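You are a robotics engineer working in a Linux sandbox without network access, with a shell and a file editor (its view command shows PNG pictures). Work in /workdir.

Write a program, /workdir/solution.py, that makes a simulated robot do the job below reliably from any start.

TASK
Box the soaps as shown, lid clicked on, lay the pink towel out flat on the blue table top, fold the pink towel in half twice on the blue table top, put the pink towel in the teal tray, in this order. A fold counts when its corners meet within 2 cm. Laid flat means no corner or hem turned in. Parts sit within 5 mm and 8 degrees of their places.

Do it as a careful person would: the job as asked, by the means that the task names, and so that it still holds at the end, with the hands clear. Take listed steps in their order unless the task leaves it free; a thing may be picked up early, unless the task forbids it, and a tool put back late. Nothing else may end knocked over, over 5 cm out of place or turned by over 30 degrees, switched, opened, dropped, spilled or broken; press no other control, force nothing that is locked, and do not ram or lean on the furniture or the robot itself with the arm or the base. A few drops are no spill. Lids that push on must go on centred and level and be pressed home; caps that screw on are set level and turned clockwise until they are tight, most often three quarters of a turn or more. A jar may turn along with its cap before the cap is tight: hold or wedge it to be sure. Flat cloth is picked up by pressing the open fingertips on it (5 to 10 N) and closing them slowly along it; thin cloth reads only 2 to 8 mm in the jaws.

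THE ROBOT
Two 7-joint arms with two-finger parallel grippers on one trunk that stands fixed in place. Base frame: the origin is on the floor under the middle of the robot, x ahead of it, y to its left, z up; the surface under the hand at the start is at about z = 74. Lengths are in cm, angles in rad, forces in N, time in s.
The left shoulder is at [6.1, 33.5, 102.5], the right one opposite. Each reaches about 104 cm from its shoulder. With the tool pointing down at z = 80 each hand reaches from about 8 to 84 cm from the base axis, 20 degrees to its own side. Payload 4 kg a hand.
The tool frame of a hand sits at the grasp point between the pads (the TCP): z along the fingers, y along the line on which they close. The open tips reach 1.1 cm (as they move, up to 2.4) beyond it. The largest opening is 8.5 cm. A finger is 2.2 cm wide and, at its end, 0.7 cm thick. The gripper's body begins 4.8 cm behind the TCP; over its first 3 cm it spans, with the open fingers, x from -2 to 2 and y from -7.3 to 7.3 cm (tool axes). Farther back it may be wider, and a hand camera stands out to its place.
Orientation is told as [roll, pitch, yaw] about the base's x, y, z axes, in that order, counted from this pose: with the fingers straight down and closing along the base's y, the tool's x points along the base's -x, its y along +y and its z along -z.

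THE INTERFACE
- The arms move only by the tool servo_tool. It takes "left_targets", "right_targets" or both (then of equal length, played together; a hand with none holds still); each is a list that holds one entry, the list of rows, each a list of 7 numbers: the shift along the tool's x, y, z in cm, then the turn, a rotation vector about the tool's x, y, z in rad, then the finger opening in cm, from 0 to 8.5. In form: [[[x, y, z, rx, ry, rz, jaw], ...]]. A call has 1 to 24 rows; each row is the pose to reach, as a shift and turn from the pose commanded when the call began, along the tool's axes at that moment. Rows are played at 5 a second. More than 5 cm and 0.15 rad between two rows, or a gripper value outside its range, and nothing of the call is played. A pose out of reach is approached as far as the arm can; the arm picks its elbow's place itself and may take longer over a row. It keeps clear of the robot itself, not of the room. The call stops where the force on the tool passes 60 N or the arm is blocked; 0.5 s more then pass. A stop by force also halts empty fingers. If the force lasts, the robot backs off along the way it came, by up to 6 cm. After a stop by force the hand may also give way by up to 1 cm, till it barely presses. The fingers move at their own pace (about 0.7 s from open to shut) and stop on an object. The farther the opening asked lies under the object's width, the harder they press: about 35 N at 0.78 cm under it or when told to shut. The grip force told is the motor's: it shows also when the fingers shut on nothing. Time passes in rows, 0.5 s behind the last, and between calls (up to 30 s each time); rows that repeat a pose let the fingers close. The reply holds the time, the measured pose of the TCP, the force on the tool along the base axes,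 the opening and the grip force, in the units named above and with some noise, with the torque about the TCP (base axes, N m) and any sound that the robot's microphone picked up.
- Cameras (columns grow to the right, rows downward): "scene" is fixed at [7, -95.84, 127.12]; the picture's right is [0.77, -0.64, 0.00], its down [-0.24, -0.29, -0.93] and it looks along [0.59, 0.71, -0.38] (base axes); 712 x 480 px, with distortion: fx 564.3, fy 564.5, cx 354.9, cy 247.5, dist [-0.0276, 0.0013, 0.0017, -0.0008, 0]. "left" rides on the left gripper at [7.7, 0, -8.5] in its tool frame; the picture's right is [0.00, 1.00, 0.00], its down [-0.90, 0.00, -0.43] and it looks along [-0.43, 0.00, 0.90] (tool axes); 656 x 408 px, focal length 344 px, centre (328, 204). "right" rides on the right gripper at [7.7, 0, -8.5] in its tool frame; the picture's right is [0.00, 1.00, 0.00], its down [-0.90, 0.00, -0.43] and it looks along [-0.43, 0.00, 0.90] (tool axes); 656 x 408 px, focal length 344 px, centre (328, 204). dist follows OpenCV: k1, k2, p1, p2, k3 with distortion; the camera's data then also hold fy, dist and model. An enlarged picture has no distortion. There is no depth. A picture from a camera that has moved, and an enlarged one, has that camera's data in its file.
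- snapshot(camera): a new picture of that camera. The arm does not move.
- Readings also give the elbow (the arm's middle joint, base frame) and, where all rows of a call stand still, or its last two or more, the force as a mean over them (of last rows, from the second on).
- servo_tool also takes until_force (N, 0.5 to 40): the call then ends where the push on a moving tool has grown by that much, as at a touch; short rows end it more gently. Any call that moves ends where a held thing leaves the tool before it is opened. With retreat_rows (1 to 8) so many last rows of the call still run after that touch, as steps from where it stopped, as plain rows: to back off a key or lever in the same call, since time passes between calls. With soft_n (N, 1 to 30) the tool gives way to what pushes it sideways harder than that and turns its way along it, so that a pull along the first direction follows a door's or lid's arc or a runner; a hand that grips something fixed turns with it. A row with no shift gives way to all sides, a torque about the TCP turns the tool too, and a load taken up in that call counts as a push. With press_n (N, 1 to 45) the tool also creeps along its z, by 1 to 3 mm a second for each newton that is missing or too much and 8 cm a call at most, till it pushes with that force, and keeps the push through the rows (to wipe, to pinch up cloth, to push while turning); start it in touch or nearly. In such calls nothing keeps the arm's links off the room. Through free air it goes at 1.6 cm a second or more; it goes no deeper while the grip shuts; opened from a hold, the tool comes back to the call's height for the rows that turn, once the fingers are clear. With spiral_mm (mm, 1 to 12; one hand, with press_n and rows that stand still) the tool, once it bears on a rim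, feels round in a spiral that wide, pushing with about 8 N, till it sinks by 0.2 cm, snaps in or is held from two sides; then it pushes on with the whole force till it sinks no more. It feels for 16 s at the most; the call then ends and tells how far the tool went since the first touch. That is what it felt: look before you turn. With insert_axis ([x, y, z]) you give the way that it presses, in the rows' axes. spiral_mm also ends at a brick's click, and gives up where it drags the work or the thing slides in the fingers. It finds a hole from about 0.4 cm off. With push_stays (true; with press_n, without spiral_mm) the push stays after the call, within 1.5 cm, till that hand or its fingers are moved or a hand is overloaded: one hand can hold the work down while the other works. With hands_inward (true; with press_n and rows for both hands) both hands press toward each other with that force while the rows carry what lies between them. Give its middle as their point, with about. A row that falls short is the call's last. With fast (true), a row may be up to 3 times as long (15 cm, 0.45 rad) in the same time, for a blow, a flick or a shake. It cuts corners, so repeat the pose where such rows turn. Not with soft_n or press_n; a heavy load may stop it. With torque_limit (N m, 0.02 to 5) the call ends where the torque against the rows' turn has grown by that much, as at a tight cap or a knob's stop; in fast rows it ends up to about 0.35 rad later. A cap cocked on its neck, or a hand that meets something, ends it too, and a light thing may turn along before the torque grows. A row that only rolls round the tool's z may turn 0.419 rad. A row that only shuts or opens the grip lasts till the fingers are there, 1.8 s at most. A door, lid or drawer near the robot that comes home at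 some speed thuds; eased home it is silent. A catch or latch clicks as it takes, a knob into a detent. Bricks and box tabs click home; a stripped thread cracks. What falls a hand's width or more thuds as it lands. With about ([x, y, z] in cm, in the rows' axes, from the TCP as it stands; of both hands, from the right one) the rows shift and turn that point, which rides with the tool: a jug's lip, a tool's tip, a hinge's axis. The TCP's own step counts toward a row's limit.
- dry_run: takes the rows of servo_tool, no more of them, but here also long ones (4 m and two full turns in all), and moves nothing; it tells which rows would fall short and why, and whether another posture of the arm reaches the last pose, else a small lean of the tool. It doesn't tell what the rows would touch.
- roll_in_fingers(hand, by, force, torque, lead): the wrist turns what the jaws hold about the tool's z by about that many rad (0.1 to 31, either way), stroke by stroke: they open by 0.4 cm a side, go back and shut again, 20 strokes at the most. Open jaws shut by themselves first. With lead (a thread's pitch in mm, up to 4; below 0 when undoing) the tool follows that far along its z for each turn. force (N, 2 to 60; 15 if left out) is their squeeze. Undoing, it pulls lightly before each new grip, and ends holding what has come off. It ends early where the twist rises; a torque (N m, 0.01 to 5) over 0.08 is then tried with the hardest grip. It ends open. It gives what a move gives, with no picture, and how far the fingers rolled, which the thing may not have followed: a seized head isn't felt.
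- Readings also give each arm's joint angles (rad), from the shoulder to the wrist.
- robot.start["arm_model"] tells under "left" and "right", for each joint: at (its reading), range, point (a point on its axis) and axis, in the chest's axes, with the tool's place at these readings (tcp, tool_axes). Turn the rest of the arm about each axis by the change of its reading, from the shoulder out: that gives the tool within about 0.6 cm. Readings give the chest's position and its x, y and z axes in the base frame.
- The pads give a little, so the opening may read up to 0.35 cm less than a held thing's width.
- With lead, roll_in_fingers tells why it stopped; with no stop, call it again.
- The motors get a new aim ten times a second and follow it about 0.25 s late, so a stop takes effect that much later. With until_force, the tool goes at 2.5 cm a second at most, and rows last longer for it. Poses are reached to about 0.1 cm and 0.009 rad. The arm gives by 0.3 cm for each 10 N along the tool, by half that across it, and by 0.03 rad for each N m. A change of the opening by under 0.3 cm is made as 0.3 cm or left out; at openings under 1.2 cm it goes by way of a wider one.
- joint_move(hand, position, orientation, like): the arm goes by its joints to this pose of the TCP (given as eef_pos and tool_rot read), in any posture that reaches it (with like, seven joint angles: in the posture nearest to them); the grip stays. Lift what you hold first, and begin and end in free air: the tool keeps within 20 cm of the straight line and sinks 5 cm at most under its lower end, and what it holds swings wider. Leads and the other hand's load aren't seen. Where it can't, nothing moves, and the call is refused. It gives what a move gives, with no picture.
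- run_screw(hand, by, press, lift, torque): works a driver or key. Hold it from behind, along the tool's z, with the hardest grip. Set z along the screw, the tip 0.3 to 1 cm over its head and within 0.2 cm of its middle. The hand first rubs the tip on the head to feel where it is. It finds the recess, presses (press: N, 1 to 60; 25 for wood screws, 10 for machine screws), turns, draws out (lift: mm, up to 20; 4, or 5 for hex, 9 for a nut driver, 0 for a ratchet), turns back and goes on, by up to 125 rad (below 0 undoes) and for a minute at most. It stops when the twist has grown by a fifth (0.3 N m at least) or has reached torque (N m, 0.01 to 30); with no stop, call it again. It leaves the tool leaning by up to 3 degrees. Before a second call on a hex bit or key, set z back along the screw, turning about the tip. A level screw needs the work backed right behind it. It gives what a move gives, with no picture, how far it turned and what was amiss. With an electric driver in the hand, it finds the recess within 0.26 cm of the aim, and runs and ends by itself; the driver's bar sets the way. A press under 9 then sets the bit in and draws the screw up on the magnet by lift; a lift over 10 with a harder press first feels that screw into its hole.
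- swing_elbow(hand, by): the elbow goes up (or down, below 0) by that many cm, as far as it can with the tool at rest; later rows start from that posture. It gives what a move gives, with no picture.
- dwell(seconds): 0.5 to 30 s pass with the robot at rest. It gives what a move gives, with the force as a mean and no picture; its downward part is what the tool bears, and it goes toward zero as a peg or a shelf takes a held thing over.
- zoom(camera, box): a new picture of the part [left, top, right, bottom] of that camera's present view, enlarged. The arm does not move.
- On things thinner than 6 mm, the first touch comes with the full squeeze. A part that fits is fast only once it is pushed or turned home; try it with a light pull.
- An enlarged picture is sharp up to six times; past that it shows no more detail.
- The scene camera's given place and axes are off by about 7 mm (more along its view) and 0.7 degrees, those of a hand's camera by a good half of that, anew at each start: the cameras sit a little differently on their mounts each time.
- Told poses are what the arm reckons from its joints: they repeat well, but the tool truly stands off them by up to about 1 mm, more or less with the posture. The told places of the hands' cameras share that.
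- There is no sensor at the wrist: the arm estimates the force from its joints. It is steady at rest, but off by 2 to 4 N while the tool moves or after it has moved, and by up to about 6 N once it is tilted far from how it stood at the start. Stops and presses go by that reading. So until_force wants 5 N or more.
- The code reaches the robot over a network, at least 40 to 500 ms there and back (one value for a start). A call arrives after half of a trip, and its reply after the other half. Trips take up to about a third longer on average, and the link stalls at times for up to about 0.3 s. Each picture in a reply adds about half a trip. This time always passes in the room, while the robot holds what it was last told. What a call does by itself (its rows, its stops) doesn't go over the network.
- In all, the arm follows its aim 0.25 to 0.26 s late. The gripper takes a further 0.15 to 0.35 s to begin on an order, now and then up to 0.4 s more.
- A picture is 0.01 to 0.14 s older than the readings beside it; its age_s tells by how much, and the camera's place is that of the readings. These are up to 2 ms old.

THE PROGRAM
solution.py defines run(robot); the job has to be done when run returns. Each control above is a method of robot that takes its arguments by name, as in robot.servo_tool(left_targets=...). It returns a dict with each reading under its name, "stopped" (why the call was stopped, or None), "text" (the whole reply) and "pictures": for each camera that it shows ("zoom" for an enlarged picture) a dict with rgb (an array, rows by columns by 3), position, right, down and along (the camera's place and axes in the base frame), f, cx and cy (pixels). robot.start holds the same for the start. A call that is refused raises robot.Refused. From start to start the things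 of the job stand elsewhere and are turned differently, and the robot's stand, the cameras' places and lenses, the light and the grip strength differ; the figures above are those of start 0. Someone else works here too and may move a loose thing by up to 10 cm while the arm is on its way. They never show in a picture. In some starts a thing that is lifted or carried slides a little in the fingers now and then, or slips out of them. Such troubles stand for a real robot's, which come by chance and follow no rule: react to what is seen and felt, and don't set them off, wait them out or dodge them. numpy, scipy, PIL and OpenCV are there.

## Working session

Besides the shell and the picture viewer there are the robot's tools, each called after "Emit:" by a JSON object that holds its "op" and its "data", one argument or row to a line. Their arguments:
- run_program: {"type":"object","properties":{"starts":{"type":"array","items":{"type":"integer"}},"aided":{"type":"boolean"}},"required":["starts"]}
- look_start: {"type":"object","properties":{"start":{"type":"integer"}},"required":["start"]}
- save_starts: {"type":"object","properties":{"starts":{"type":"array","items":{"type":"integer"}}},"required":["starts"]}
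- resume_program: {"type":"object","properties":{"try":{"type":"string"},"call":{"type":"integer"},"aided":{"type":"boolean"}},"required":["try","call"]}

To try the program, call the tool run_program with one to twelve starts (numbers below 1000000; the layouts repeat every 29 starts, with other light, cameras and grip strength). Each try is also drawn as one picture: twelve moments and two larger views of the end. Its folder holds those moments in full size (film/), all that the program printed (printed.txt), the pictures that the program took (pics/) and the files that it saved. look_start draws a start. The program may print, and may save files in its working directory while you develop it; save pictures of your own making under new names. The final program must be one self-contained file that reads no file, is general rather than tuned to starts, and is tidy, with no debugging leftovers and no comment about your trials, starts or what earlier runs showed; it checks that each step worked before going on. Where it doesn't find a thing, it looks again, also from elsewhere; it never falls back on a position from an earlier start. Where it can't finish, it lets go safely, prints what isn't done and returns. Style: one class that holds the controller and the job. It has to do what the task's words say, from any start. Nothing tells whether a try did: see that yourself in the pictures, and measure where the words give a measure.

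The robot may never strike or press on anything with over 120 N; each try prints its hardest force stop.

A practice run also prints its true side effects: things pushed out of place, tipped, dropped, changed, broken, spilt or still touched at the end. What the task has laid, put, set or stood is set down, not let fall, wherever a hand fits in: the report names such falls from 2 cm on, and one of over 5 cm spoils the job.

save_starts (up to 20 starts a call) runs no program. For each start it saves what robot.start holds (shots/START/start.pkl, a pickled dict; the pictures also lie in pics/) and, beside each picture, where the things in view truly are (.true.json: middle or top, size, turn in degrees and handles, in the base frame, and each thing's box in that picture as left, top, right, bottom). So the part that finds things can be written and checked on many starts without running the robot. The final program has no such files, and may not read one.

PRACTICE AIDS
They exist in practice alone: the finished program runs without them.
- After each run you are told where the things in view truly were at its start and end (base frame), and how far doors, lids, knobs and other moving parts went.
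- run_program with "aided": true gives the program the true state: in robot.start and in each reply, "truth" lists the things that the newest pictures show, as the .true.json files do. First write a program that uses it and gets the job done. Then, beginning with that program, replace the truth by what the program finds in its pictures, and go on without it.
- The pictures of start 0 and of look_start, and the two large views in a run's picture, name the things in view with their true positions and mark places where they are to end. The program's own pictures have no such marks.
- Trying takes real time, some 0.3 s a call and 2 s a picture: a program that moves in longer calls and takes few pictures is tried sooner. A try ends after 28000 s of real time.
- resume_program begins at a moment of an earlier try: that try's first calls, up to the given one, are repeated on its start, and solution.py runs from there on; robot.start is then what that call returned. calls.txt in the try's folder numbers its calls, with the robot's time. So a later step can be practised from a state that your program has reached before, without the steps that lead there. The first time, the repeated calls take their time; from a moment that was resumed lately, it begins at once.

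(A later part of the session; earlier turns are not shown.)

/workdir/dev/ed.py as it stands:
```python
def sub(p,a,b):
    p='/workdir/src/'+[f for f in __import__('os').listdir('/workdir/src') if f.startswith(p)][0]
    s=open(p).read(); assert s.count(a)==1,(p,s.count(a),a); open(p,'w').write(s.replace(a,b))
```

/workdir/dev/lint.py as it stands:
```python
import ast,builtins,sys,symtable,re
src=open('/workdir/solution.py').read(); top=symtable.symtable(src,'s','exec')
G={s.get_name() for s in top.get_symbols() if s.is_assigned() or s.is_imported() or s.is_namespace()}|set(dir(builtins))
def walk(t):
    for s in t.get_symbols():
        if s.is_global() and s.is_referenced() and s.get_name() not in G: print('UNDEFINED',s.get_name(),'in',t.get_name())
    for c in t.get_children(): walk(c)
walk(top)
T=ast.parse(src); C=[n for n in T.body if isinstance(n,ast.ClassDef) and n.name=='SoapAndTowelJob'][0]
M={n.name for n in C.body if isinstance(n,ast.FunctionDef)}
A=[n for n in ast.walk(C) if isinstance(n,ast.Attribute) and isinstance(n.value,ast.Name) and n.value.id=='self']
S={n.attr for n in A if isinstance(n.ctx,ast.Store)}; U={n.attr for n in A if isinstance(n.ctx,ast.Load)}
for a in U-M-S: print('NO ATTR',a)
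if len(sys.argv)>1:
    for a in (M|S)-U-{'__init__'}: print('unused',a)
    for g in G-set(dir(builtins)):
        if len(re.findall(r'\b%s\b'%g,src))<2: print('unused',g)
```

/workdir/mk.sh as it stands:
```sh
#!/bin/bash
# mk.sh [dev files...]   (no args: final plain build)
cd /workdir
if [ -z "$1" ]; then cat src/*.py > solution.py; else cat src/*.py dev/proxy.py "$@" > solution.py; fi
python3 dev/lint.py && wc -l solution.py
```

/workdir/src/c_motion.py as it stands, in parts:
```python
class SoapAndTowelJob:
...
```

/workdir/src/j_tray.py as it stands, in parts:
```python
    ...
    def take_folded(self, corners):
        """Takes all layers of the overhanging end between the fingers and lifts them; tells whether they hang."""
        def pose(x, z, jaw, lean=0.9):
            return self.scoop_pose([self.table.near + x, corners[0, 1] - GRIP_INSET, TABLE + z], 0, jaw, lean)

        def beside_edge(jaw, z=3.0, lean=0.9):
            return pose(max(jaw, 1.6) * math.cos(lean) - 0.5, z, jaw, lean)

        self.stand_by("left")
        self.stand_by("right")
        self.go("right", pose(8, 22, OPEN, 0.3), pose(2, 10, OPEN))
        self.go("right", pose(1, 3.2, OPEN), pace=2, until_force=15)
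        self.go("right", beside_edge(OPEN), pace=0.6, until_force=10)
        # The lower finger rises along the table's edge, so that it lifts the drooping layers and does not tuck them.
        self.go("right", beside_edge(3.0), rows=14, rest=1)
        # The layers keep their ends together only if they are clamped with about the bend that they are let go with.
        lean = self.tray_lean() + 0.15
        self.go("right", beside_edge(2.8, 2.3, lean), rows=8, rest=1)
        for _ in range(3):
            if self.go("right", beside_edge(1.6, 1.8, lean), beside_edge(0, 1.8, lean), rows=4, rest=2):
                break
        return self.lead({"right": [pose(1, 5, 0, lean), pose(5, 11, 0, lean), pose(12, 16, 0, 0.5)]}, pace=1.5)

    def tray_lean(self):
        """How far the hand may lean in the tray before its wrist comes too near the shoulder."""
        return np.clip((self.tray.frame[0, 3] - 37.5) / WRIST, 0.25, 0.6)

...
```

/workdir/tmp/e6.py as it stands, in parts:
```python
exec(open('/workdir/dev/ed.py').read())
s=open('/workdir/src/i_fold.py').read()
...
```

```bash
cd /workdir; python3 tmp/stats.py 59 59 | tail -70; cat tmp/st2.py; python3 tmp/st2.py | tail -50
```

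```text
HALF L(depth,aside) R 40 mean [-0.29 -1.04 -0.13 -0.19] sd [0.46 0.28 0.3  0.25]
 gap,est L 40 mean [1.15 1.33] sd [0.32 0.38]
QUARTER o u l 36 mean [-0.81 -0.29  0.57 -0.04  0.17  0.18] sd [0.57 0.55 0.46 0.58 0.24 0.29]
 gap, est-gap 36 mean [1.54 0.14] sd [0.42 0.19]
FINAL 16 mean [-0.65  0.46  0.52  0.31  0.19  0.25] sd [0.6  0.3  0.36 0.42 0.36 0.23]
 shift 16 mean [-0.16  0.73 -0.14  0.36 -0.    0.12] sd [0.57 0.2  0.25 0.21 0.3  0.14]
 gap, est-gap 16 mean [ 1.32 -0.14] sd [0.51 0.62]
regress on 1,Ld,La,Rd,Ra
[[-1.61  0.09 -0.55 -0.03  0.09  0.1 ]
 [ 0.29  0.28  0.16 -0.17 -0.05 -0.01]
 [-0.77  0.36 -0.94  0.2   0.08  0.01]
 [ 0.3  -0.7  -0.31 -0.87  0.04 -0.93]
 [-0.61  0.05 -0.81 -0.38 -0.82  0.03]]
resid [0.48 0.49 0.36 0.5  0.07 0.08]
q<1.65: 0.69  q<2 0.89
final (gap,est) [(2.16, 2.0), (2.06, 2.0), (2.06, 1.9), (1.96, 1.6), (1.51, 1.5), (1.51, 1.4), (1.5, 3.5), (1.27, 1.1), (1.12, 0.6), (1.12, 0.0), (1.06, 0.7), (0.9, 0.7), (0.89, 0.8), (0.82, 0.8), (0.6, 0.3), (0.6, 0.0)]
import sys; sys.argv=['x','53']
src=open('tmp/stats.py').read().split("if __name__")[0].replace("        m=re.match(r'(QUARTER","        m=re.match(r'  area (\\S+) lean (\\S+)',l)\n        if m and cur: cur['lean']=float(m[2])\n        m=re.search(r'take_folded.* w([0-9.]+)$',l.strip())\n        if m and cur: cur['w']=float(m[1])\n        m=re.search(r'pinch  -> \\[\\] l \\S+ w(\\S+) r \\[4[56]',l)\n        if m and cur and 'q' not in cur: cur['w2']=float(m[1])\n        m=re.match(r'(QUARTER")
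exec(src)
F=[r for r in rows if 'f' in r and r['fg']<4]
for r in sorted(F,key=lambda r:r.get('lean',0)):
    print(r['d'],r.get('lean'),'w',r.get('w'),'q',r['q'][:,0],'e',r['e'][:,0] if 'e' in r else None,'f',r['f'][:,0],'d',(r['f']-r['q'])[:,0],'z',r['qz'][0],r['fz'][0])
Q=[r for r in rows if 'q' in r and r['qg']<4.5 and int(r['d'][:3])>=55]
D=np.array([[r['q'][1,0]-r['q'][0,0],r['qz'][0],r['qz'][1],r['h'][0,1],r.get('w2',1),r['q'][0,0],r['q'][1,0],r['h'][0,0]] for r in Q])
print('D zo zu La w2 o u Ld');print(D.mean(0),D.std(0));print(np.corrcoef(D.T))
054_start31 0.46 w 0.92 q [-0.3  1.  -0. ] e [-0.4  0.9 -0. ] f [-0.7  0.9 -0.5] d [-0.4 -0.1 -0.5] z 2.3 2.7
055_start60 0.46 w 0.99 q [-0.7  0.5  0.3] e [-0.9  0.4  0.4] f [-1.3  0.1  0.2] d [-0.6 -0.4 -0.1] z 2.2 2.5
058_start89 0.46 w 1.04 q [-0.8  0.7  0.3] e [-1.   0.6  0.3] f [-0.6  0.7  0.6] d [0.2 0.  0.3] z 2.1 2.5
054_start4 0.5 w 1.08 q [-0.5  0.5  0.3] e [-0.7  0.3  0.2] f [-0.7  0.2  0.1] d [-0.2 -0.3 -0.2] z 2.3 2.7
058_start91 0.5 w 1.12 q [-0.6  0.5 -0.1] e [-0.6  0.5  0. ] f [-1.   0.4 -0.1] d [-0.4 -0.1  0. ] z 2.2 2.9
058_start91 0.5 w 1.04 q [-0.4  0.9 -0.3] e [-0.5  0.8 -0.3] f [-0.8  1.1 -0.1] d [-0.4  0.2  0.2] z 2.4 2.8
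059_start120 0.5 w 0.96 q [-0.1  1.3  0.2] e [-0.3  1.1  0.1] f [-0.5  1.4 -0.1] d [-0.4  0.1 -0.3] z 2.3 2.5
059_start120 0.5 w 0.99 q [-0.6  0.8  0.6] e [-0.8  0.8  0.6] f [-1.5  0.4  0.1] d [-0.9 -0.4 -0.5] z 2.1 3.0
053_start9 0.52 w 1.04 q [-0.7  0.4  0.2] e [-0.7  0.3  0.4] f [-0.3  0.1  0.1] d [ 0.4 -0.3 -0.1] z 1.8 2.1
058_start96 0.52 w 0.96 q [-0.3  0.6  0.4] e [-0.5  0.5  0.4] f [-0.4  0.5  0.3] d [-0.1 -0.1 -0.1] z 2.3 2.5
059_start125 0.52 w 1.06 q [-0.7  0.2  0.2] e [-0.7  0.4  0.5] f [-0.5  0.3  0.3] d [0.2 0.1 0.1] z 2.2 2.5
054_start6 0.53 w 0.96 q [-0.7  0.9 -0. ] e [-0.9  0.7  0.1] f [-1.2  0.7 -0.3] d [-0.5 -0.2 -0.3] z 2.2 2.8
058_start93 0.53 w 1.01 q [-0.3  0.9  0.3] e [-0.4  0.8  0.3] f [-0.7  0.7  0.3] d [-0.4 -0.2  0. ] z 2.3 3.1
059_start122 0.53 w 0.96 q [-0.8  0.2  0.1] e [-0.8  0.3  0.1] f [-0.8  0.1  0.1] d [ 0.  -0.1  0. ] z 2.7 3.2
053_start0 0.6 w 0.95 q [-0.4  0.6 -0.4] e [-0.6  0.4 -0.2] f [-1.   0.6 -0.2] d [-0.6  0.   0.2] z 2.6 3.3
054_start11 0.6 w 1.05 q [-0.9 -0.1 -0.1] e [-1.  -0.1  0. ] f [-0.8 -0.3 -0.3] d [ 0.1 -0.2 -0.2] z 2.1 2.7
054_start12 0.6 w 1.05 q [-1.6 -0.   0.1] e [-2.  -0.1  0.2] f [-1.5 -0.1  0.1] d [ 0.1 -0.1  0. ] z 2.1 2.4
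054_start14 0.6 w 0.93 q [-0.2  1.4  0.8] e [-0.3  1.3  0.8] f [-0.9  1.   0.5] d [-0.7 -0.4 -0.3] z 2.5 2.9
054_start5 0.6 w 0.97 q [-1.   0.1  0.1] e [-1.   0.2  0.2] f [-0.5  0.3  0.3] d [0.5 0.2 0.2] z 2.6 2.9
054_start8 0.6 w 1.04 q [-0.6  0.5  0.5] e [-0.6  0.6  0.7] f [-0.2  0.3  0.5] d [ 0.4 -0.2  0. ] z 2.2 2.8
055_start13 0.6 w 1.11 q [-0.4  0.3  0.2] e [-0.6  0.3  0.2] f [-0.9 -0.1  0.1] d [-0.5 -0.4 -0.1] z 2.2 2.7
055_start30 0.6 w 0.99 q [-0.8  0.   0.1] e [-0.8  0.1  0.3] f [-1.7 -1.1 -0.6] d [-0.9 -1.1 -0.7] z 2.1 2.4
055_start58 0.6 w 1.01 q [-0.5  0.9 -0.3] e [-0.4  0.9 -0.2] f [-0.5  1.3 -0.2] d [0.  0.4 0.1] z 3.0 3.7
055_start61 0.6 w 1.0 q [-0.5  0.7 -0.2] e [-0.6  0.6 -0.1] f [-0.5  1.   0. ] d [0.  0.3 0.2] z 2.4 2.9
055_start63 0.6 w 0.99 q [-0.2  1.1  0.2] e [-0.2  1.   0.3] f [-1.2  0.8 -0.1] d [-1.  -0.3 -0.3] z 2.1 2.5
055_start66 0.6 w 1.01 q [0.4 1.  0.5] e [0.2 1.  0.6] f [0.9 1.  0.8] d [0.5 0.  0.3] z 2.0 2.4
055_start70 0.6 w 1.01 q [-1.   0.6 -0.3] e [-1.   0.5 -0.1] f [-0.2  0.3  0.2] d [ 0.8 -0.3  0.5] z 2.1 2.7
058_start101 0.6 w 1.04 q [0.  0.8 0.4] e [-0.2  0.8  0.6] f [0.5 0.8 0.7] d [0.5 0.  0.3] z 2.5 2.9
058_start87 0.6 w 1.09 q [-0.7  0.4 -0.2] e [-0.8  0.4 -0.1] f [-1.   0.1 -0.1] d [-0.3 -0.3  0.1] z 2.3 2.9
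058_start87 0.6 w 1.09 q [-0.9  0.2 -0.2] e [-0.6  0.7  0.3] f [-0.3  0.5  0.4] d [0.6 0.3 0.6] z 2.2 2.7
058_start88 0.6 w 0.95 q [ 0.1  0.3 -0. ] e [0.1 0.5 0.2] f [0.2 0.3 0.3] d [0.1 0.  0.3] z 2.1 2.5
058_start90 0.6 w 1.09 q [-0.1  1.1  0.3] e [-0.2  1.2  0.5] f [-0.3  1.1  0.5] d [-0.2  0.   0.2] z 2.0 2.4
058_start92 0.6 w 0.99 q [-0.2  0.6  0.1] e [0.1 1.  0.5] f [-0.1  0.5  0.3] d [ 0.1 -0.1  0.2] z 2.5 2.9
059_start121 0.6 w 0.97 q [-0.4  0.7 -0.2] e [-0.6  0.5 -0.2] f [-1.2  0.2 -0.4] d [-0.8 -0.5 -0.2] z 2.3 2.7
059_start121 0.6 w 0.99 q [-0.7  0.4  0.2] e [-0.5  0.5  0.3] f [-0.5  0.3  0.1] d [ 0.2 -0.1 -0.1] z 2.6 3.0
059_start124 0.6 w 0.96 q [-0.1  0.9  0.6] e [-0.3  1.   0.8] f [0.2 0.9 1. ] d [0.3 0.  0.4] z 2.2 2.6
059_start127 0.6 w 1.03 q [0.1 0.9 0.2] e [0.1 0.9 0.4] f [0.2 0.6 0.3] d [ 0.1 -0.3  0.1] z 2.0 2.3
059_start128 0.6 w 0.99 q [-0.9  0.5 -0.3] e [-0.9  0.6 -0. ] f [-0.2  0.4  0.2] d [ 0.7 -0.1  0.5] z 2.1 2.3
059_start129 0.6 w 0.96 q [-0.5  0.5  0. ] e [-0.6  0.6  0.3] f [-0.1  0.8  0.5] d [0.4 0.3 0.5] z 2.1 2.4
059_start130 0.6 w 1.04 q [0.  1.2 0.3] e [0.  1.1 0.4] f [-0.4  1.1 -0.1] d [-0.4 -0.1 -0.4] z 2.3 2.9
D zo zu La w2 o u Ld
[ 1.4   2.49  1.42 -1.04  0.87 -0.69  0.71 -0.29] [0.58 0.43 0.27 0.27 0.23 0.77 0.5  0.4 ]
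[[ 1.    0.52 -0.05  0.11  0.02 -0.77 -0.03 -0.14]
 [ 0.52  1.   -0.14 -0.23 -0.17 -0.37  0.03 -0.12]
 [-0.05 -0.14  1.    0.13  0.21 -0.29 -0.51 -0.13]
 [ 0.11 -0.23  0.13  1.    0.19 -0.29 -0.33 -0.  ]
 [ 0.02 -0.17  0.21  0.19  1.   -0.21 -0.3   0.03]
 [-0.77 -0.37 -0.29 -0.29 -0.21  1.    0.66  0.1 ]
 [-0.03  0.03 -0.51 -0.33 -0.3   0.66  1.   -0.01]
 [-0.14 -0.12 -0.13 -0.    0.03  0.1  -0.01  1.  ]]
```

```bash
cd /workdir; cat dev/full.py dev/h_one.py res.sh tmp/stats.py; W=170 ./res.sh 059 | head -150
```

```text
def dump(j,P,name):
    _pk.dump({k:v for k,v in vars(j).items() if k not in('robot','view') and not callable(v)},open(name+'.pkl','wb')); log('DUMP',name,'call',P.n)
START=int(_os.getcwd().split('start')[-1].split('/')[0]) if 'start' in _os.getcwd() else -1
def C(P): return np.array(P.T['pink towel'][0]['own_corners'])
def J(x): return str(np.round(x,1).tolist()).replace(' ','')
HOOK=lambda j,P,S:None
def run(robot):
    import traceback,glob
    t0=_time.time(); P=Proxy(robot); robot.start.setdefault('chest position',[0,0,102.48]); j=SoapAndTowelJob(P); S=Record(k=None,est=[],n=0)
    def hands(): return ' '.join('%s %s w%.2f'%(h[0],J(j.pose(h)[:4]),j.width(h)) for h in HANDS)
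    def four(tag,out,ok):
        T=C(P)[S.k,:2]; R=(T-T[1])@np.array([out,-leftward(out)]).T
        log(tag,ok,'gap %.2f'%pdist(T).max(),'est',J(S.est),'o/u/l',J(R[[0,3,2]]),'z',J(C(P)[S.k[[0,3,2,1]],2]-74)); S.est=[]
    def after(n):
        if n=='make_room': return 'lane %.1f near %.1f far %.1f '%(j.lane,j.table.near,j.far_line())
        if n=='see_towel': return '\n      '+true_towel(P)
        if n in('pinch','lay_out','take_folded','trail'): return hands()
    def wrap(n,post):
        f=getattr(j,n)
        def g(*a,**k): r=f(*a,**k); post(r,*a); return r
        setattr(j,n,g)
    def flat(c):
        S.k=np.linalg.norm(c[:,None]-C(P)[:,:2],axis=2).argmin(1); S.F=C(P)[S.k,:2]; S.n+=1; log('FLAT open',P.T['pink towel'][0]['lies_open'],'top',P.T['pink towel'][0]['top_z'],'t %.0f'%P.t); dump(j,P,'flat%d'%S.n)
    def half(e,c):
        A=np.array([-unit(c[0]-c[3]),-unit(c[1]-c[0])]).T; T=C(P)[S.k,:2]
        log('HALF',e is not None,'gaps',J([np.linalg.norm(T[3]-T[0]),np.linalg.norm(T[2]-T[1])]),'est',J(S.est),'L,R',J((T[[3,2]]-T[:2])@A),'crept',J((T-S.F)[:2]@A)); S.est=[]
    def edge(c,_,l):
        if c is not None: four('EDGE',unit(c[0]-c[3]),''); j.E=(c,l,S.k); dump(j,P,'edge%d'%S.n)
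    def final(r):
        t=P.T['teal tray'][0]; four('FINAL',-heading(j.tray_way()),r); dump(j,P,'tray%d'%S.n); log('  area %.2f lean %.2f'%(len(j.cloth)/np.prod(QUARTER),j.tray_lean()),'rim',J(j.beyond_rim(C(P)[:,:2])))
    if 'truth' in robot.start:
        wrap('corners_meet',lambda r,p,s:(S.est.append(pdist(p).max()),s=='quarter' and log('  seen',J((p[1:]-p[0])@np.array([[0,-1],[-1,0]]))))); wrap('spread_towel',flat); wrap('fold_forward',half)
        wrap('fold_sideways',lambda r,c,e:four('QUARTER',-leftward(unit(c[2]-c[1])),r)); wrap('lies_in_tray',final); wrap('box_soaps',lambda r:dump(j,P,'boxed'))
        wrap('see_rectangle',lambda r,s,h:r or log('UNF shape')); wrap('bring_to_edge',edge)
    trace(j,P,'settle_posture install slide look_round park_box make_room draw_clear take_folded lay_in_tray unfold turn_back take_out trail find_tray see_towel quadrangle pinch smooth_out lay_out'.split(),after)
    try:
        if robot.start.get('t',1)>0:
            runs,name=open('/workdir/tmp/resume.txt').read().split(); f=[g for r in runs.split(',') for g in glob.glob('/workdir/runs/%s_start%d/%s.pkl'%(r,START,name))][0]
            vars(j).update(_pk.load(open(f,'rb'))); P.R.update({k:v for k,v in j.reading.items() if k not in('pictures','truth','text','arm_model')})
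            j.survey=j.box_soaps=lambda:None
            if name[:4]=='edge':
                c,l,S.k=j.E; j.finish_towel=lambda:(j.take_folded(c),j.lay_in_tray(c,l),j.lies_in_tray())
        HOOK(j,P,S); j.work(); dump(j,P,'end')
    except Exception: log(traceback.format_exc()); print(traceback.format_exc()[-200:])
    log('END',_time.strftime('%T'),P.t,int(_time.time()-t0),'steps',j.steps_done)
ATTEMPTS=3
#!/bin/bash
for d in /workdir/runs/$1*; do echo "== ${d##*/} $(grep -c lay_out $d/log.txt) lays, $(grep -c 'slide ' $d/log.txt) slides, $(grep -c look_round $d/log.txt) looks, $(grep -c 'pinch  -> \[[lr]' $d/log.txt) misses"; grep -h "^FLAT\|^  area\|^HALF\|^QUARTER\|^UNF\|^FINAL\|Error\|^END\|${2:-zzzz}" $d/log.txt | sed 's/, /,/g' | cut -c1-${W:-160}; done
import re,glob,sys,json,numpy as np
rows=[]
for d in sorted(glob.glob('runs/*')):
    run=d.split('/')[1].split('_')[0]
    if not run.isdigit() or int(run)<int(sys.argv[1]) or (len(sys.argv)>2 and int(run)>int(sys.argv[2])): continue
    try: L=open(d+'/log.txt').read().split('\n')
    except: continue
    cur=None
    for l in L:
        m=re.match(r'HALF (\w+) gaps (\S+) est (\S+) L,R (\S+) crept (\S+)',l)
        if m: cur=dict(d=d[5:],hok=m[1]=='True',hg=json.loads(m[2]),he=json.loads(m[3]),h=np.array(json.loads(m[4])),cr=np.array(json.loads(m[5]))); rows.append(cur)
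        m=re.match(r'(QUARTER|EDGE|FINAL) (\w*) ?gap (\S+) est (\S+) o/u/l (\S+) z (\S+)',l)
        if m and cur is not None:
            k=m[1][0].lower(); cur[k+'ok']=m[2]=='True'; cur[k+'g']=float(m[3]); cur[k+'e']=(json.loads(m[4]) or [np.nan])[0]; cur[k]=np.array(json.loads(m[5])); cur[k+'z']=json.loads(m[6])
np.set_printoptions(precision=2,suppress=True,linewidth=170)
def ms(n,a): a=np.array(a); print(n,len(a),'mean',a.mean(0).ravel(),'sd',a.std(0).ravel())
if __name__=='__main__':
    H=[r for r in rows if abs(r['h']).max()<3]; ms('HALF L(depth,aside) R',[r['h'] for r in H]); ms(' gap,est L',[[r['hg'][0],r['he'][0]] for r in H if r['he']])
    Q=[r for r in rows if 'q' in r and r['qg']<4]; ms('QUARTER o u l',[r['q'] for r in Q]); ms(' gap, est-gap',[[r['qg'],r['qe']-r['qg']] for r in Q if r['qe']==r['qe']])
    F=[r for r in rows if 'f' in r and r['fg']<4]; ms('FINAL',[r['f'] for r in F]); ms(' shift',[r['f']-r['q'] for r in F]); ms(' gap, est-gap',[[r['fg'],r['fe']-r['fg']] for r in F if r['fe']==r['fe']])
    X=np.array([[1,*r['h'].ravel()] for r in Q]); Y=np.array([r['q'].ravel() for r in Q]); B=np.linalg.lstsq(X,Y,rcond=None)[0]; print('regress on 1,Ld,La,Rd,Ra'); print(B); print('resid',(Y-X@B).std(0))
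    print('q<1.65: %.2f  q<2 %.2f'%(np.mean([r['qg']<1.65 for r in Q]),np.mean([r['qg']<2 for r in Q])))
    print('final (gap,est)',sorted((r['fg'],r['fe']) for r in F)[::-1][:25])
== 059_start120 6 lays, 1 slides, 0 looks, 0 misses
FLAT open 1.00 top 74.70 t 292
HALF True gaps [0.9,0.3] est [1.2,0.4] L,R [[-0.2,-0.9],[-0.3,0.0]] crept [[0.1,0.1],[0.6,-0.1]]
QUARTER False gap 1.50 est [1.7] o/u/l [[-1.0,0.3],[0.5,0.4],[-0.0,0.3]] z [2.2,1.6,0.9,0.3]
FLAT open 1.00 top 74.70 t 574
HALF True gaps [0.4,0.1] est [1.0,0.2] L,R [[-0.1,-0.4],[-0.0,-0.1]] crept [[-0.1,-0.0],[0.4,0.0]]
QUARTER False gap 1.33 est [1.6,2.0] o/u/l [[-1.3,0.3],[-0.3,0.3],[-0.0,0.1]] z [2.2,1.6,1.1,0.3]
FLAT open 1.00 top 75.00 t 866
HALF True gaps [1.2,0.2] est [1.4,0.7] L,R [[0.2,-1.2],[0.0,-0.2]] crept [[0.6,0.3],[-0.4,-0.1]]
QUARTER True gap 1.48 est [1.5,1.7] o/u/l [[-0.1,-0.4],[1.3,-0.7],[0.2,0.0]] z [2.3,1.1,0.9,0.3]
FINAL False gap 2.06 est [1.9] o/u/l [[-0.5,0.7],[1.4,-0.2],[-0.1,0.2]] z [2.5,1.4,1.2,0.7]
  area 0.96 lean 0.50 rim [-2.6,-3.3,-3.1,-3.4]
FLAT open 1.00 top 74.80 t 1246
HALF True gaps [1.4,0.1] est [1.7,0.7] L,R [[-0.2,-1.4],[0.0,0.1]] crept [[0.0,0.3],[0.2,0.0]]
QUARTER False gap 1.75 est [2.0] o/u/l [[-1.1,-1.4],[0.3,-0.3],[-0.1,0.1]] z [2.3,1.9,1.1,0.3]
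FLAT open 1.00 top 75.30 t 1603
HALF True gaps [1.0,0.6] est [1.4,0.7] L,R [[-0.6,-0.8],[-0.1,-0.6]] crept [[0.0,-0.1],[0.2,-0.3]]
QUARTER True gap 1.49 est [1.4,1.4] o/u/l [[-0.6,-0.5],[0.8,0.0],[0.6,0.2]] z [2.1,1.8,0.9,0.3]
FINAL True gap 1.96 est [1.6] o/u/l [[-1.5,0.0],[0.4,0.5],[0.1,0.5]] z [3.0,2.2,1.3,0.7]
  area 0.94 lean 0.50 rim [-3.5,-3.6,-4.0,-4.0]
END 08:19:16 1812.20 1983 steps 4
== 059_start121 6 lays, 1 slides, 0 looks, 0 misses
FLAT open 0.99 top 75.00 t 332
HALF True gaps [1.6,0.4] est [1.9,0.5] L,R [[-0.4,-1.6],[-0.2,0.3]] crept [[-0.2,0.0],[0.0,-0.3]]
QUARTER True gap 1.17 est [1.1,1.3] o/u/l [[-0.4,0.2],[0.7,0.6],[-0.2,0.2]] z [2.3,1.3,0.8,0.3]
FINAL False gap 1.50 est [3.5] o/u/l [[-1.2,1.0],[0.2,0.6],[-0.4,0.3]] z [2.7,1.7,1.2,0.7]
  area 0.98 lean 0.60 rim [-2.5,-3.4,-3.1,-2.8]
FLAT open 1.00 top 75.50 t 778
HALF False gaps [2.3,0.5] est [2.9] L,R [[-1.8,-1.5],[-0.4,-0.3]] crept [[0.4,-0.2],[0.8,0.1]]
FLAT open 1.00 top 75.20 t 1049
HALF True gaps [1.3,0.2] est [1.4,0.3] L,R [[-0.5,-1.2],[0.2,-0.1]] crept [[-0.1,-0.2],[0.2,0.1]]
QUARTER False gap 1.62 est [1.8] o/u/l [[-0.6,-0.8],[1.0,-0.3],[0.2,-0.2]] z [2.8,1.5,0.9,0.3]
FLAT open 1.00 top 75.60 t 1443
HALF True gaps [1.6,0.1] est [1.6,0.2] L,R [[-0.7,-1.4],[0.0,-0.1]] crept [[-0.5,-0.1],[0.6,-0.5]]
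QUARTER True gap 1.25 est [1.2,1.2] o/u/l [[-0.7,-0.1],[0.4,0.5],[0.2,0.0]] z [2.6,1.8,0.9,0.3]
FINAL True gap 0.82 est [0.8] o/u/l [[-0.5,0.5],[0.3,0.7],[0.1,-0.0]] z [3.0,2.3,1.3,0.7]
  area 0.90 lean 0.60 rim [-3.4,-2.7,-2.9,-3.4]
END 08:17:55 1689.70 1933 steps 4
== 059_start122 38 lays, 0 slides, 0 looks, 5 misses
FLAT open 1.00 top 74.60 t 413
HALF True gaps [1.0,0.4] est [0.9,0.4] L,R [[-0.7,-0.7],[0.2,-0.3]] crept [[1.3,0.2],[0.0,0.1]]
QUARTER False gap 1.60 est [1.8] o/u/l [[-1.3,-0.2],[-0.1,0.2],[0.3,-0.1]] z [2.2,1.8,1.2,0.3]
FLAT open 1.00 top 74.60 t 1036
HALF True gaps [1.0,0.2] est [0.9,0.9] L,R [[0.4,-0.9],[0.1,-0.2]] crept [[0.7,0.4],[-0.5,0.2]]
QUARTER False gap 1.40 est [1.7] o/u/l [[-1.2,0.0],[0.1,-0.2],[0.2,-0.0]] z [2.5,1.6,1.0,0.3]
FLAT open 1.00 top 75.20 t 1356
HALF True gaps [1.4,0.4] est [1.5,0.8] L,R [[-0.9,-1.1],[-0.2,-0.3]] crept [[0.2,0.2],[-0.3,-0.2]]
QUARTER False gap 1.93 est [1.8] o/u/l [[-1.1,-0.0],[0.7,0.7],[0.3,0.3]] z [2.3,1.4,0.8,0.3]
FLAT open 1.00 top 75.10 t 1778
HALF True gaps [1.0,0.4] est [1.6,0.9] L,R [[-0.1,-1.0],[-0.4,-0.2]] crept [[-0.6,0.1],[-0.1,0.0]]
QUARTER False gap 1.90 est [2.0] o/u/l [[-1.4,0.9],[0.5,0.9],[0.1,0.5]] z [2.9,1.2,0.8,0.3]
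FLAT open 1.00 top 75.20 t 2541
HALF True gaps [1.3,0.4] est [1.3,0.7] L,R [[0.0,-1.3],[-0.4,0.1]] crept [[0.2,0.3],[-0.3,-0.2]]
QUARTER False gap 1.77 est [2.0] o/u/l [[-1.1,-0.0],[0.6,-0.5],[-0.1,0.4]] z [3.0,1.4,0.9,0.3]
FLAT open 1.00 top 75.00 t 3115
HALF True gaps [1.4,0.7] est [1.4,0.7] L,R [[-0.9,-1.1],[-0.3,-0.6]] crept [[0.4,0.1],[-0.3,0.2]]
QUARTER False gap 2.02 est [2.3] o/u/l [[-1.3,-0.5],[0.4,0.4],[0.6,0.2]] z [3.3,2.1,1.1,0.3]
FLAT open 1.00 top 75.10 t 3610
HALF True gaps [0.7,0.4] est [0.6,0.5] L,R [[-0.1,-0.7],[-0.2,-0.3]] crept [[0.4,0.1],[-0.4,0.2]]
QUARTER False gap 1.51 est [1.8] o/u/l [[-1.2,0.1],[0.2,0.3],[0.3,0.3]] z [2.7,1.6,1.0,0.3]
FLAT open 1.00 top 75.60 t 4149
HALF True gaps [1.1,0.4] est [1.2,0.8] L,R [[0.2,-1.1],[-0.4,-0.2]] crept [[0.8,0.6],[-0.6,0.1]]
UNF shape
FLAT open 1.00 top 75.60 t 4430
HALF True gaps [1.1,0.5] est [1.2,0.6] L,R [[-0.6,-1.0],[-0.5,0.0]] crept [[0.4,0.6],[0.0,0.1]]
QUARTER False gap 1.41 est [1.9] o/u/l [[-1.4,-0.2],[-0.0,0.1],[-0.1,0.4]] z [2.8,1.6,0.9,0.3]
FLAT open 1.00 top 75.20 t 4723
HALF True gaps [1.4,0.5] est [1.4,0.5] L,R [[-0.6,-1.3],[-0.3,-0.4]] crept [[0.3,0.4],[-0.2,0.2]]
QUARTER False gap 1.84 est [2.1] o/u/l [[-0.7,-0.8],[0.9,0.1],[0.2,0.5]] z [2.9,1.6,0.9,0.3]
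FLAT open 1.00 top 75.00 t 5079
HALF True gaps [0.9,0.6] est [0.9,0.9] L,R [[-0.1,-0.9],[-0.6,-0.1]] crept [[0.1,-0.1],[0.1,-0.4]]
UNF shape
FLAT open 1.00 top 75.30 t 5664
HALF True gaps [0.8,0.0] est [0.8,0.5] L,R [[0.2,-0.8],[0.0,0.0]] crept [[1.9,0.9],[-0.2,0.5]]
QUARTER True gap 1.02 est [1.3,1.4] o/u/l [[-0.8,-0.3],[0.2,-0.1],[0.1,-0.0]] z [2.7,1.7,0.9,0.3]
FINAL True gap 0.89 est [0.8] o/u/l [[-0.8,0.5],[0.1,0.5],[0.1,0.3]] z [3.2,1.8,1.3,0.7]
  area 0.93 lean 0.53 rim [-3.1,-2.6,-2.5,-2.8]
END 09:29:14 5888.60 6184 steps 4
== 059_start123 9 lays, 1 slides, 1 looks, 0 misses
FLAT open 1.00 top 74.90 t 424
HALF True gaps [1.1,0.3] est [1.3,0.8] L,R [[-0.1,-1.1],[-0.3,-0.0]] crept [[-0.4,-0.2],[0.1,-0.4]]
QUARTER True gap 1.43 est [1.5,1.6] o/u/l [[-0.6,-0.4],[0.8,-0.1],[-0.1,0.4]] z [2.3,1.3,0.9,0.3]
FINAL False gap 2.16 est [2.0] o/u/l [[-1.7,0.4],[0.5,0.2],[-0.3,0.2]] z [2.7,1.9,1.3,0.8]
  area 0.99 lean 0.41 rim [-2.3,-2.7,-2.5,-2.5]
FLAT open 1.00 top 75.30 t 887
HALF True gaps [1.5,0.7] est [1.4,0.8] L,R [[-0.9,-1.2],[-0.1,-0.7]] crept [[0.1,0.0],[0.4,-0.6]]
QUARTER True gap 1.55 est [1.5,1.4] o/u/l [[-0.5,-0.5],[1.0,-0.1],[0.7,0.1]] z [2.3,1.6,0.9,0.3]
FINAL False gap 2.06 est [2.0] o/u/l [[-1.6,0.6],[0.3,0.5],[0.5,0.4]] z [2.8,2.0,1.3,0.7]
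  area 0.97 lean 0.41 rim [-2.8,-2.6,-2.6,-3.2]
FLAT open 1.00 top 75.00 t 1388
HALF True gaps [1.6,0.8] est [1.9,0.7] L,R [[-0.2,-1.6],[0.6,-0.5]] crept [[0.4,0.6],[0.2,-0.1]]
QUARTER False gap 1.71 est [1.8] o/u/l [[0.2,-0.6],[1.6,-0.7],[0.3,-0.4]] z [3.1,1.0,0.8,0.3]
FLAT open 1.00 top 75.30 t 1844
HALF True gaps [1.1,0.1] est [1.3,0.9] L,R [[0.7,-0.9],[0.0,0.1]] crept [[0.5,-0.2],[-0.8,-0.2]]
QUARTER True gap 1.33 est [1.4,1.5] o/u/l [[-0.9,-0.5],[0.4,-0.8],[-0.1,0.0]] z [2.6,1.8,1.5,0.3]
FINAL True gap 1.27 est [1.1] o/u/l [[-0.9,-0.1],[0.1,-0.9],[-0.2,-0.0]] z [3.0,2.2,1.9,0.7]
  area 0.94 lean 0.41 rim [-3.5,-2.6,-2.6,-2.7]
END 08:24:46 2058.30 2343 steps 4
== 059_start124 4 lays, 1 slides, 0 looks, 1 misses
FLAT open 1.00 top 75.00 t 468
HALF True gaps [1.1,0.2] est [1.1,0.4] L,R [[-0.8,-0.7],[0.0,-0.2]] crept [[0.4,0.1],[0.1,-0.4]]
QUARTER False gap 4.08 est [4.0] o/u/l [[-3.6,-0.5],[0.4,0.1],[0.2,-0.0]] z [2.9,1.5,0.9,0.3]
FLAT open 1.00 top 74.60 t 791
HALF True gaps [0.9,0.6] est [1.0,0.7] L,R [[0.5,-0.7],[-0.0,-0.6]] crept [[0.1,-0.5],[-0.1,-0.3]]
QUARTER True gap 1.00 est [1.0,1.0] o/u/l [[-0.1,-0.4],[0.9,-0.4],[0.6,0.1]] z [2.2,1.7,1.3,0.3]
FINAL True gap 1.06 est [0.7] o/u/l [[0.2,0.2],[0.9,0.1],[1.0,0.4]] z [2.6,2.1,1.6,0.7]
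  area 0.96 lean 0.60 rim [-3.0,-2.7,-3.2,-2.9]
END 08:04:45 988.10 1113 steps 4
== 059_start125 2 lays, 0 slides, 0 looks, 0 misses
FLAT open 1.00 top 74.60 t 343
HALF True gaps [1.1,0.3] est [1.1,0.3] L,R [[0.2,-1.1],[0.1,-0.3]] crept [[-0.1,0.4],[0.4,0.1]]
QUARTER True gap 0.92 est [1.1,1.6] o/u/l [[-0.7,0.2],[0.2,0.4],[0.2,-0.0]] z [2.2,1.4,0.9,0.3]
FINAL True gap 1.12 est [0.6] o/u/l [[-0.5,0.9],[0.3,0.7],[0.3,0.1]] z [2.5,1.8,1.3,0.7]
  area 0.93 lean 0.52 rim [-3.2,-3.9,-4.0,-3.1]
END 07:56:18 540.80 606 steps 4
== 059_start126 3 lays, 0 slides, 0 looks, 0 misses
FLAT open 0.99 top 75.00 t 286
HALF True gaps [1.3,0.8] est [1.4,0.9] L,R [[-0.5,-1.2],[-0.8,-0.1]] crept [[0.0,0.0],[-0.2,-0.0]]
QUARTER False gap 1.53 est [2.1] o/u/l [[-0.1,-0.6],[1.3,-0.1],[0.1,0.8]] z [2.4,1.4,0.9,0.3]
FLAT open 1.00 top 74.60 t 642
HALF True gaps [1.1,0.5] est [1.1,0.5] L,R [[0.3,-1.1],[0.4,-0.3]] crept [[0.7,0.0],[0.3,0.0]]
QUARTER True gap 1.03 est [1.0,1.5] o/u/l [[-0.6,0.2],[0.2,0.4],[0.3,-0.3]] z [2.1,1.6,1.0,0.4]
FINAL True gap 1.12 est [0.0] o/u/l [[-0.0,0.9],[0.3,1.0],[0.4,-0.1]] z [2.5,1.9,1.3,0.7]
  area 0.95 lean 0.43 rim [-2.5,-3.6,-3.5,-2.6]
END 08:02:26 852.50 972 steps 4
== 059_start127 2 lays, 0 slides, 0 looks, 0 misses
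FLAT open 1.00 top 74.60 t 353
HALF True gaps [1.0,0.4] est [1.2,0.5] L,R [[0.2,-1.0],[0.3,-0.3]] crept [[0.4,-0.1],[0.3,-0.5]]
QUARTER True gap 0.91 est [0.9,0.9] o/u/l [[0.1,-0.4],[0.9,-0.1],[0.2,-0.3]] z [2.0,1.3,0.8,0.3]
FINAL True gap 0.60 est [0.0] o/u/l [[0.2,0.3],[0.6,-0.0],[0.3,-0.2]] z [2.3,1.8,1.3,0.7]
  area 0.92 lean 0.60 rim [-3.2,-3.4,-3.2,-2.9]
END 07:56:23 570.20 642 steps 4
== 059_start128 5 lays, 1 slides, 0 looks, 1 misses
FLAT open 1.00 top 74.70 t 398
HALF True gaps [1.0,0.3] est [1.3,1.1] L,R [[-0.3,-1.0],[0.0,-0.3]] crept [[0.5,-0.3],[-0.3,-0.8]]
QUARTER False gap 2.94 est [3.5] o/u/l [[-2.0,-1.6],[-0.1,-0.6],[0.4,0.1]] z [3.4,1.8,1.4,0.3]
FLAT open 1.00 top 75.10 t 736
HALF True gaps [1.2,0.4] est [1.6,0.4] L,R [[-0.2,-1.2],[0.3,0.2]] crept [[0.3,0.0],[0.3,-0.5]]
QUARTER False gap 2.10 est [2.2] o/u/l [[-1.4,-1.1],[-0.1,-2.1],[-0.2,-0.1]] z [3.4,1.4,1.0,0.4]
FLAT open 1.00 top 74.90 t 1097
HALF True gaps [1.0,0.4] est [1.2,0.7] L,R [[-0.3,-0.9],[-0.2,0.4]] crept [[0.0,-0.5],[-0.2,-0.7]]
QUARTER True gap 1.40 est [1.2,1.2] o/u/l [[-0.9,0.1],[0.5,-0.1],[-0.3,0.4]] z [2.1,1.4,1.1,0.3]
FINAL True gap 0.60 est [0.3] o/u/l [[-0.2,0.5],[0.4,0.3],[0.2,0.4]] z [2.3,1.9,1.3,0.7]
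  area 0.93 lean 0.60 rim [-3.7,-3.5,-3.9,-3.4]
END 08:11:16 1308.90 1533 steps 4
== 059_start129 2 lays, 1 slides, 0 looks, 0 misses
FLAT open 1.00 top 74.80 t 360
HALF True gaps [0.6,0.6] est [1.2,0.9] L,R [[-0.4,-0.4],[-0.5,-0.4]] crept [[0.3,-0.1],[-0.2,-0.0]]
QUARTER False gap 1.63 est [1.7] o/u/l [[-1.0,-0.1],[0.6,0.2],[0.3,0.5]] z [2.3,1.3,0.8,0.3]
FLAT open 1.00 top 74.90 t 648
```

```bash
cd /workdir; cat > tmp/e1.py <<'E'
exec(open('/workdir/dev/ed.py').read())
sub('j_','lean = self.tray_lean() + 0.15','lean = 1.3 * self.tray_lean() - 0.1')
E
python3 tmp/e1.py; cat > dev/h_two.py <<'E'
ATTEMPTS=2
MEETING=dict(MEETING,quarter=2.3,carried=2.5,tray=0.0)
_cm=SoapAndTowelJob.corners_meet
SoapAndTowelJob.corners_meet=lambda s,p,st: pdist(p).max()<MEETING[st]
SoapAndTowelJob.clear_hands=lambda s:None
E
./mk.sh dev/full.py dev/h_two.py
```

```text
1899 solution.py
```

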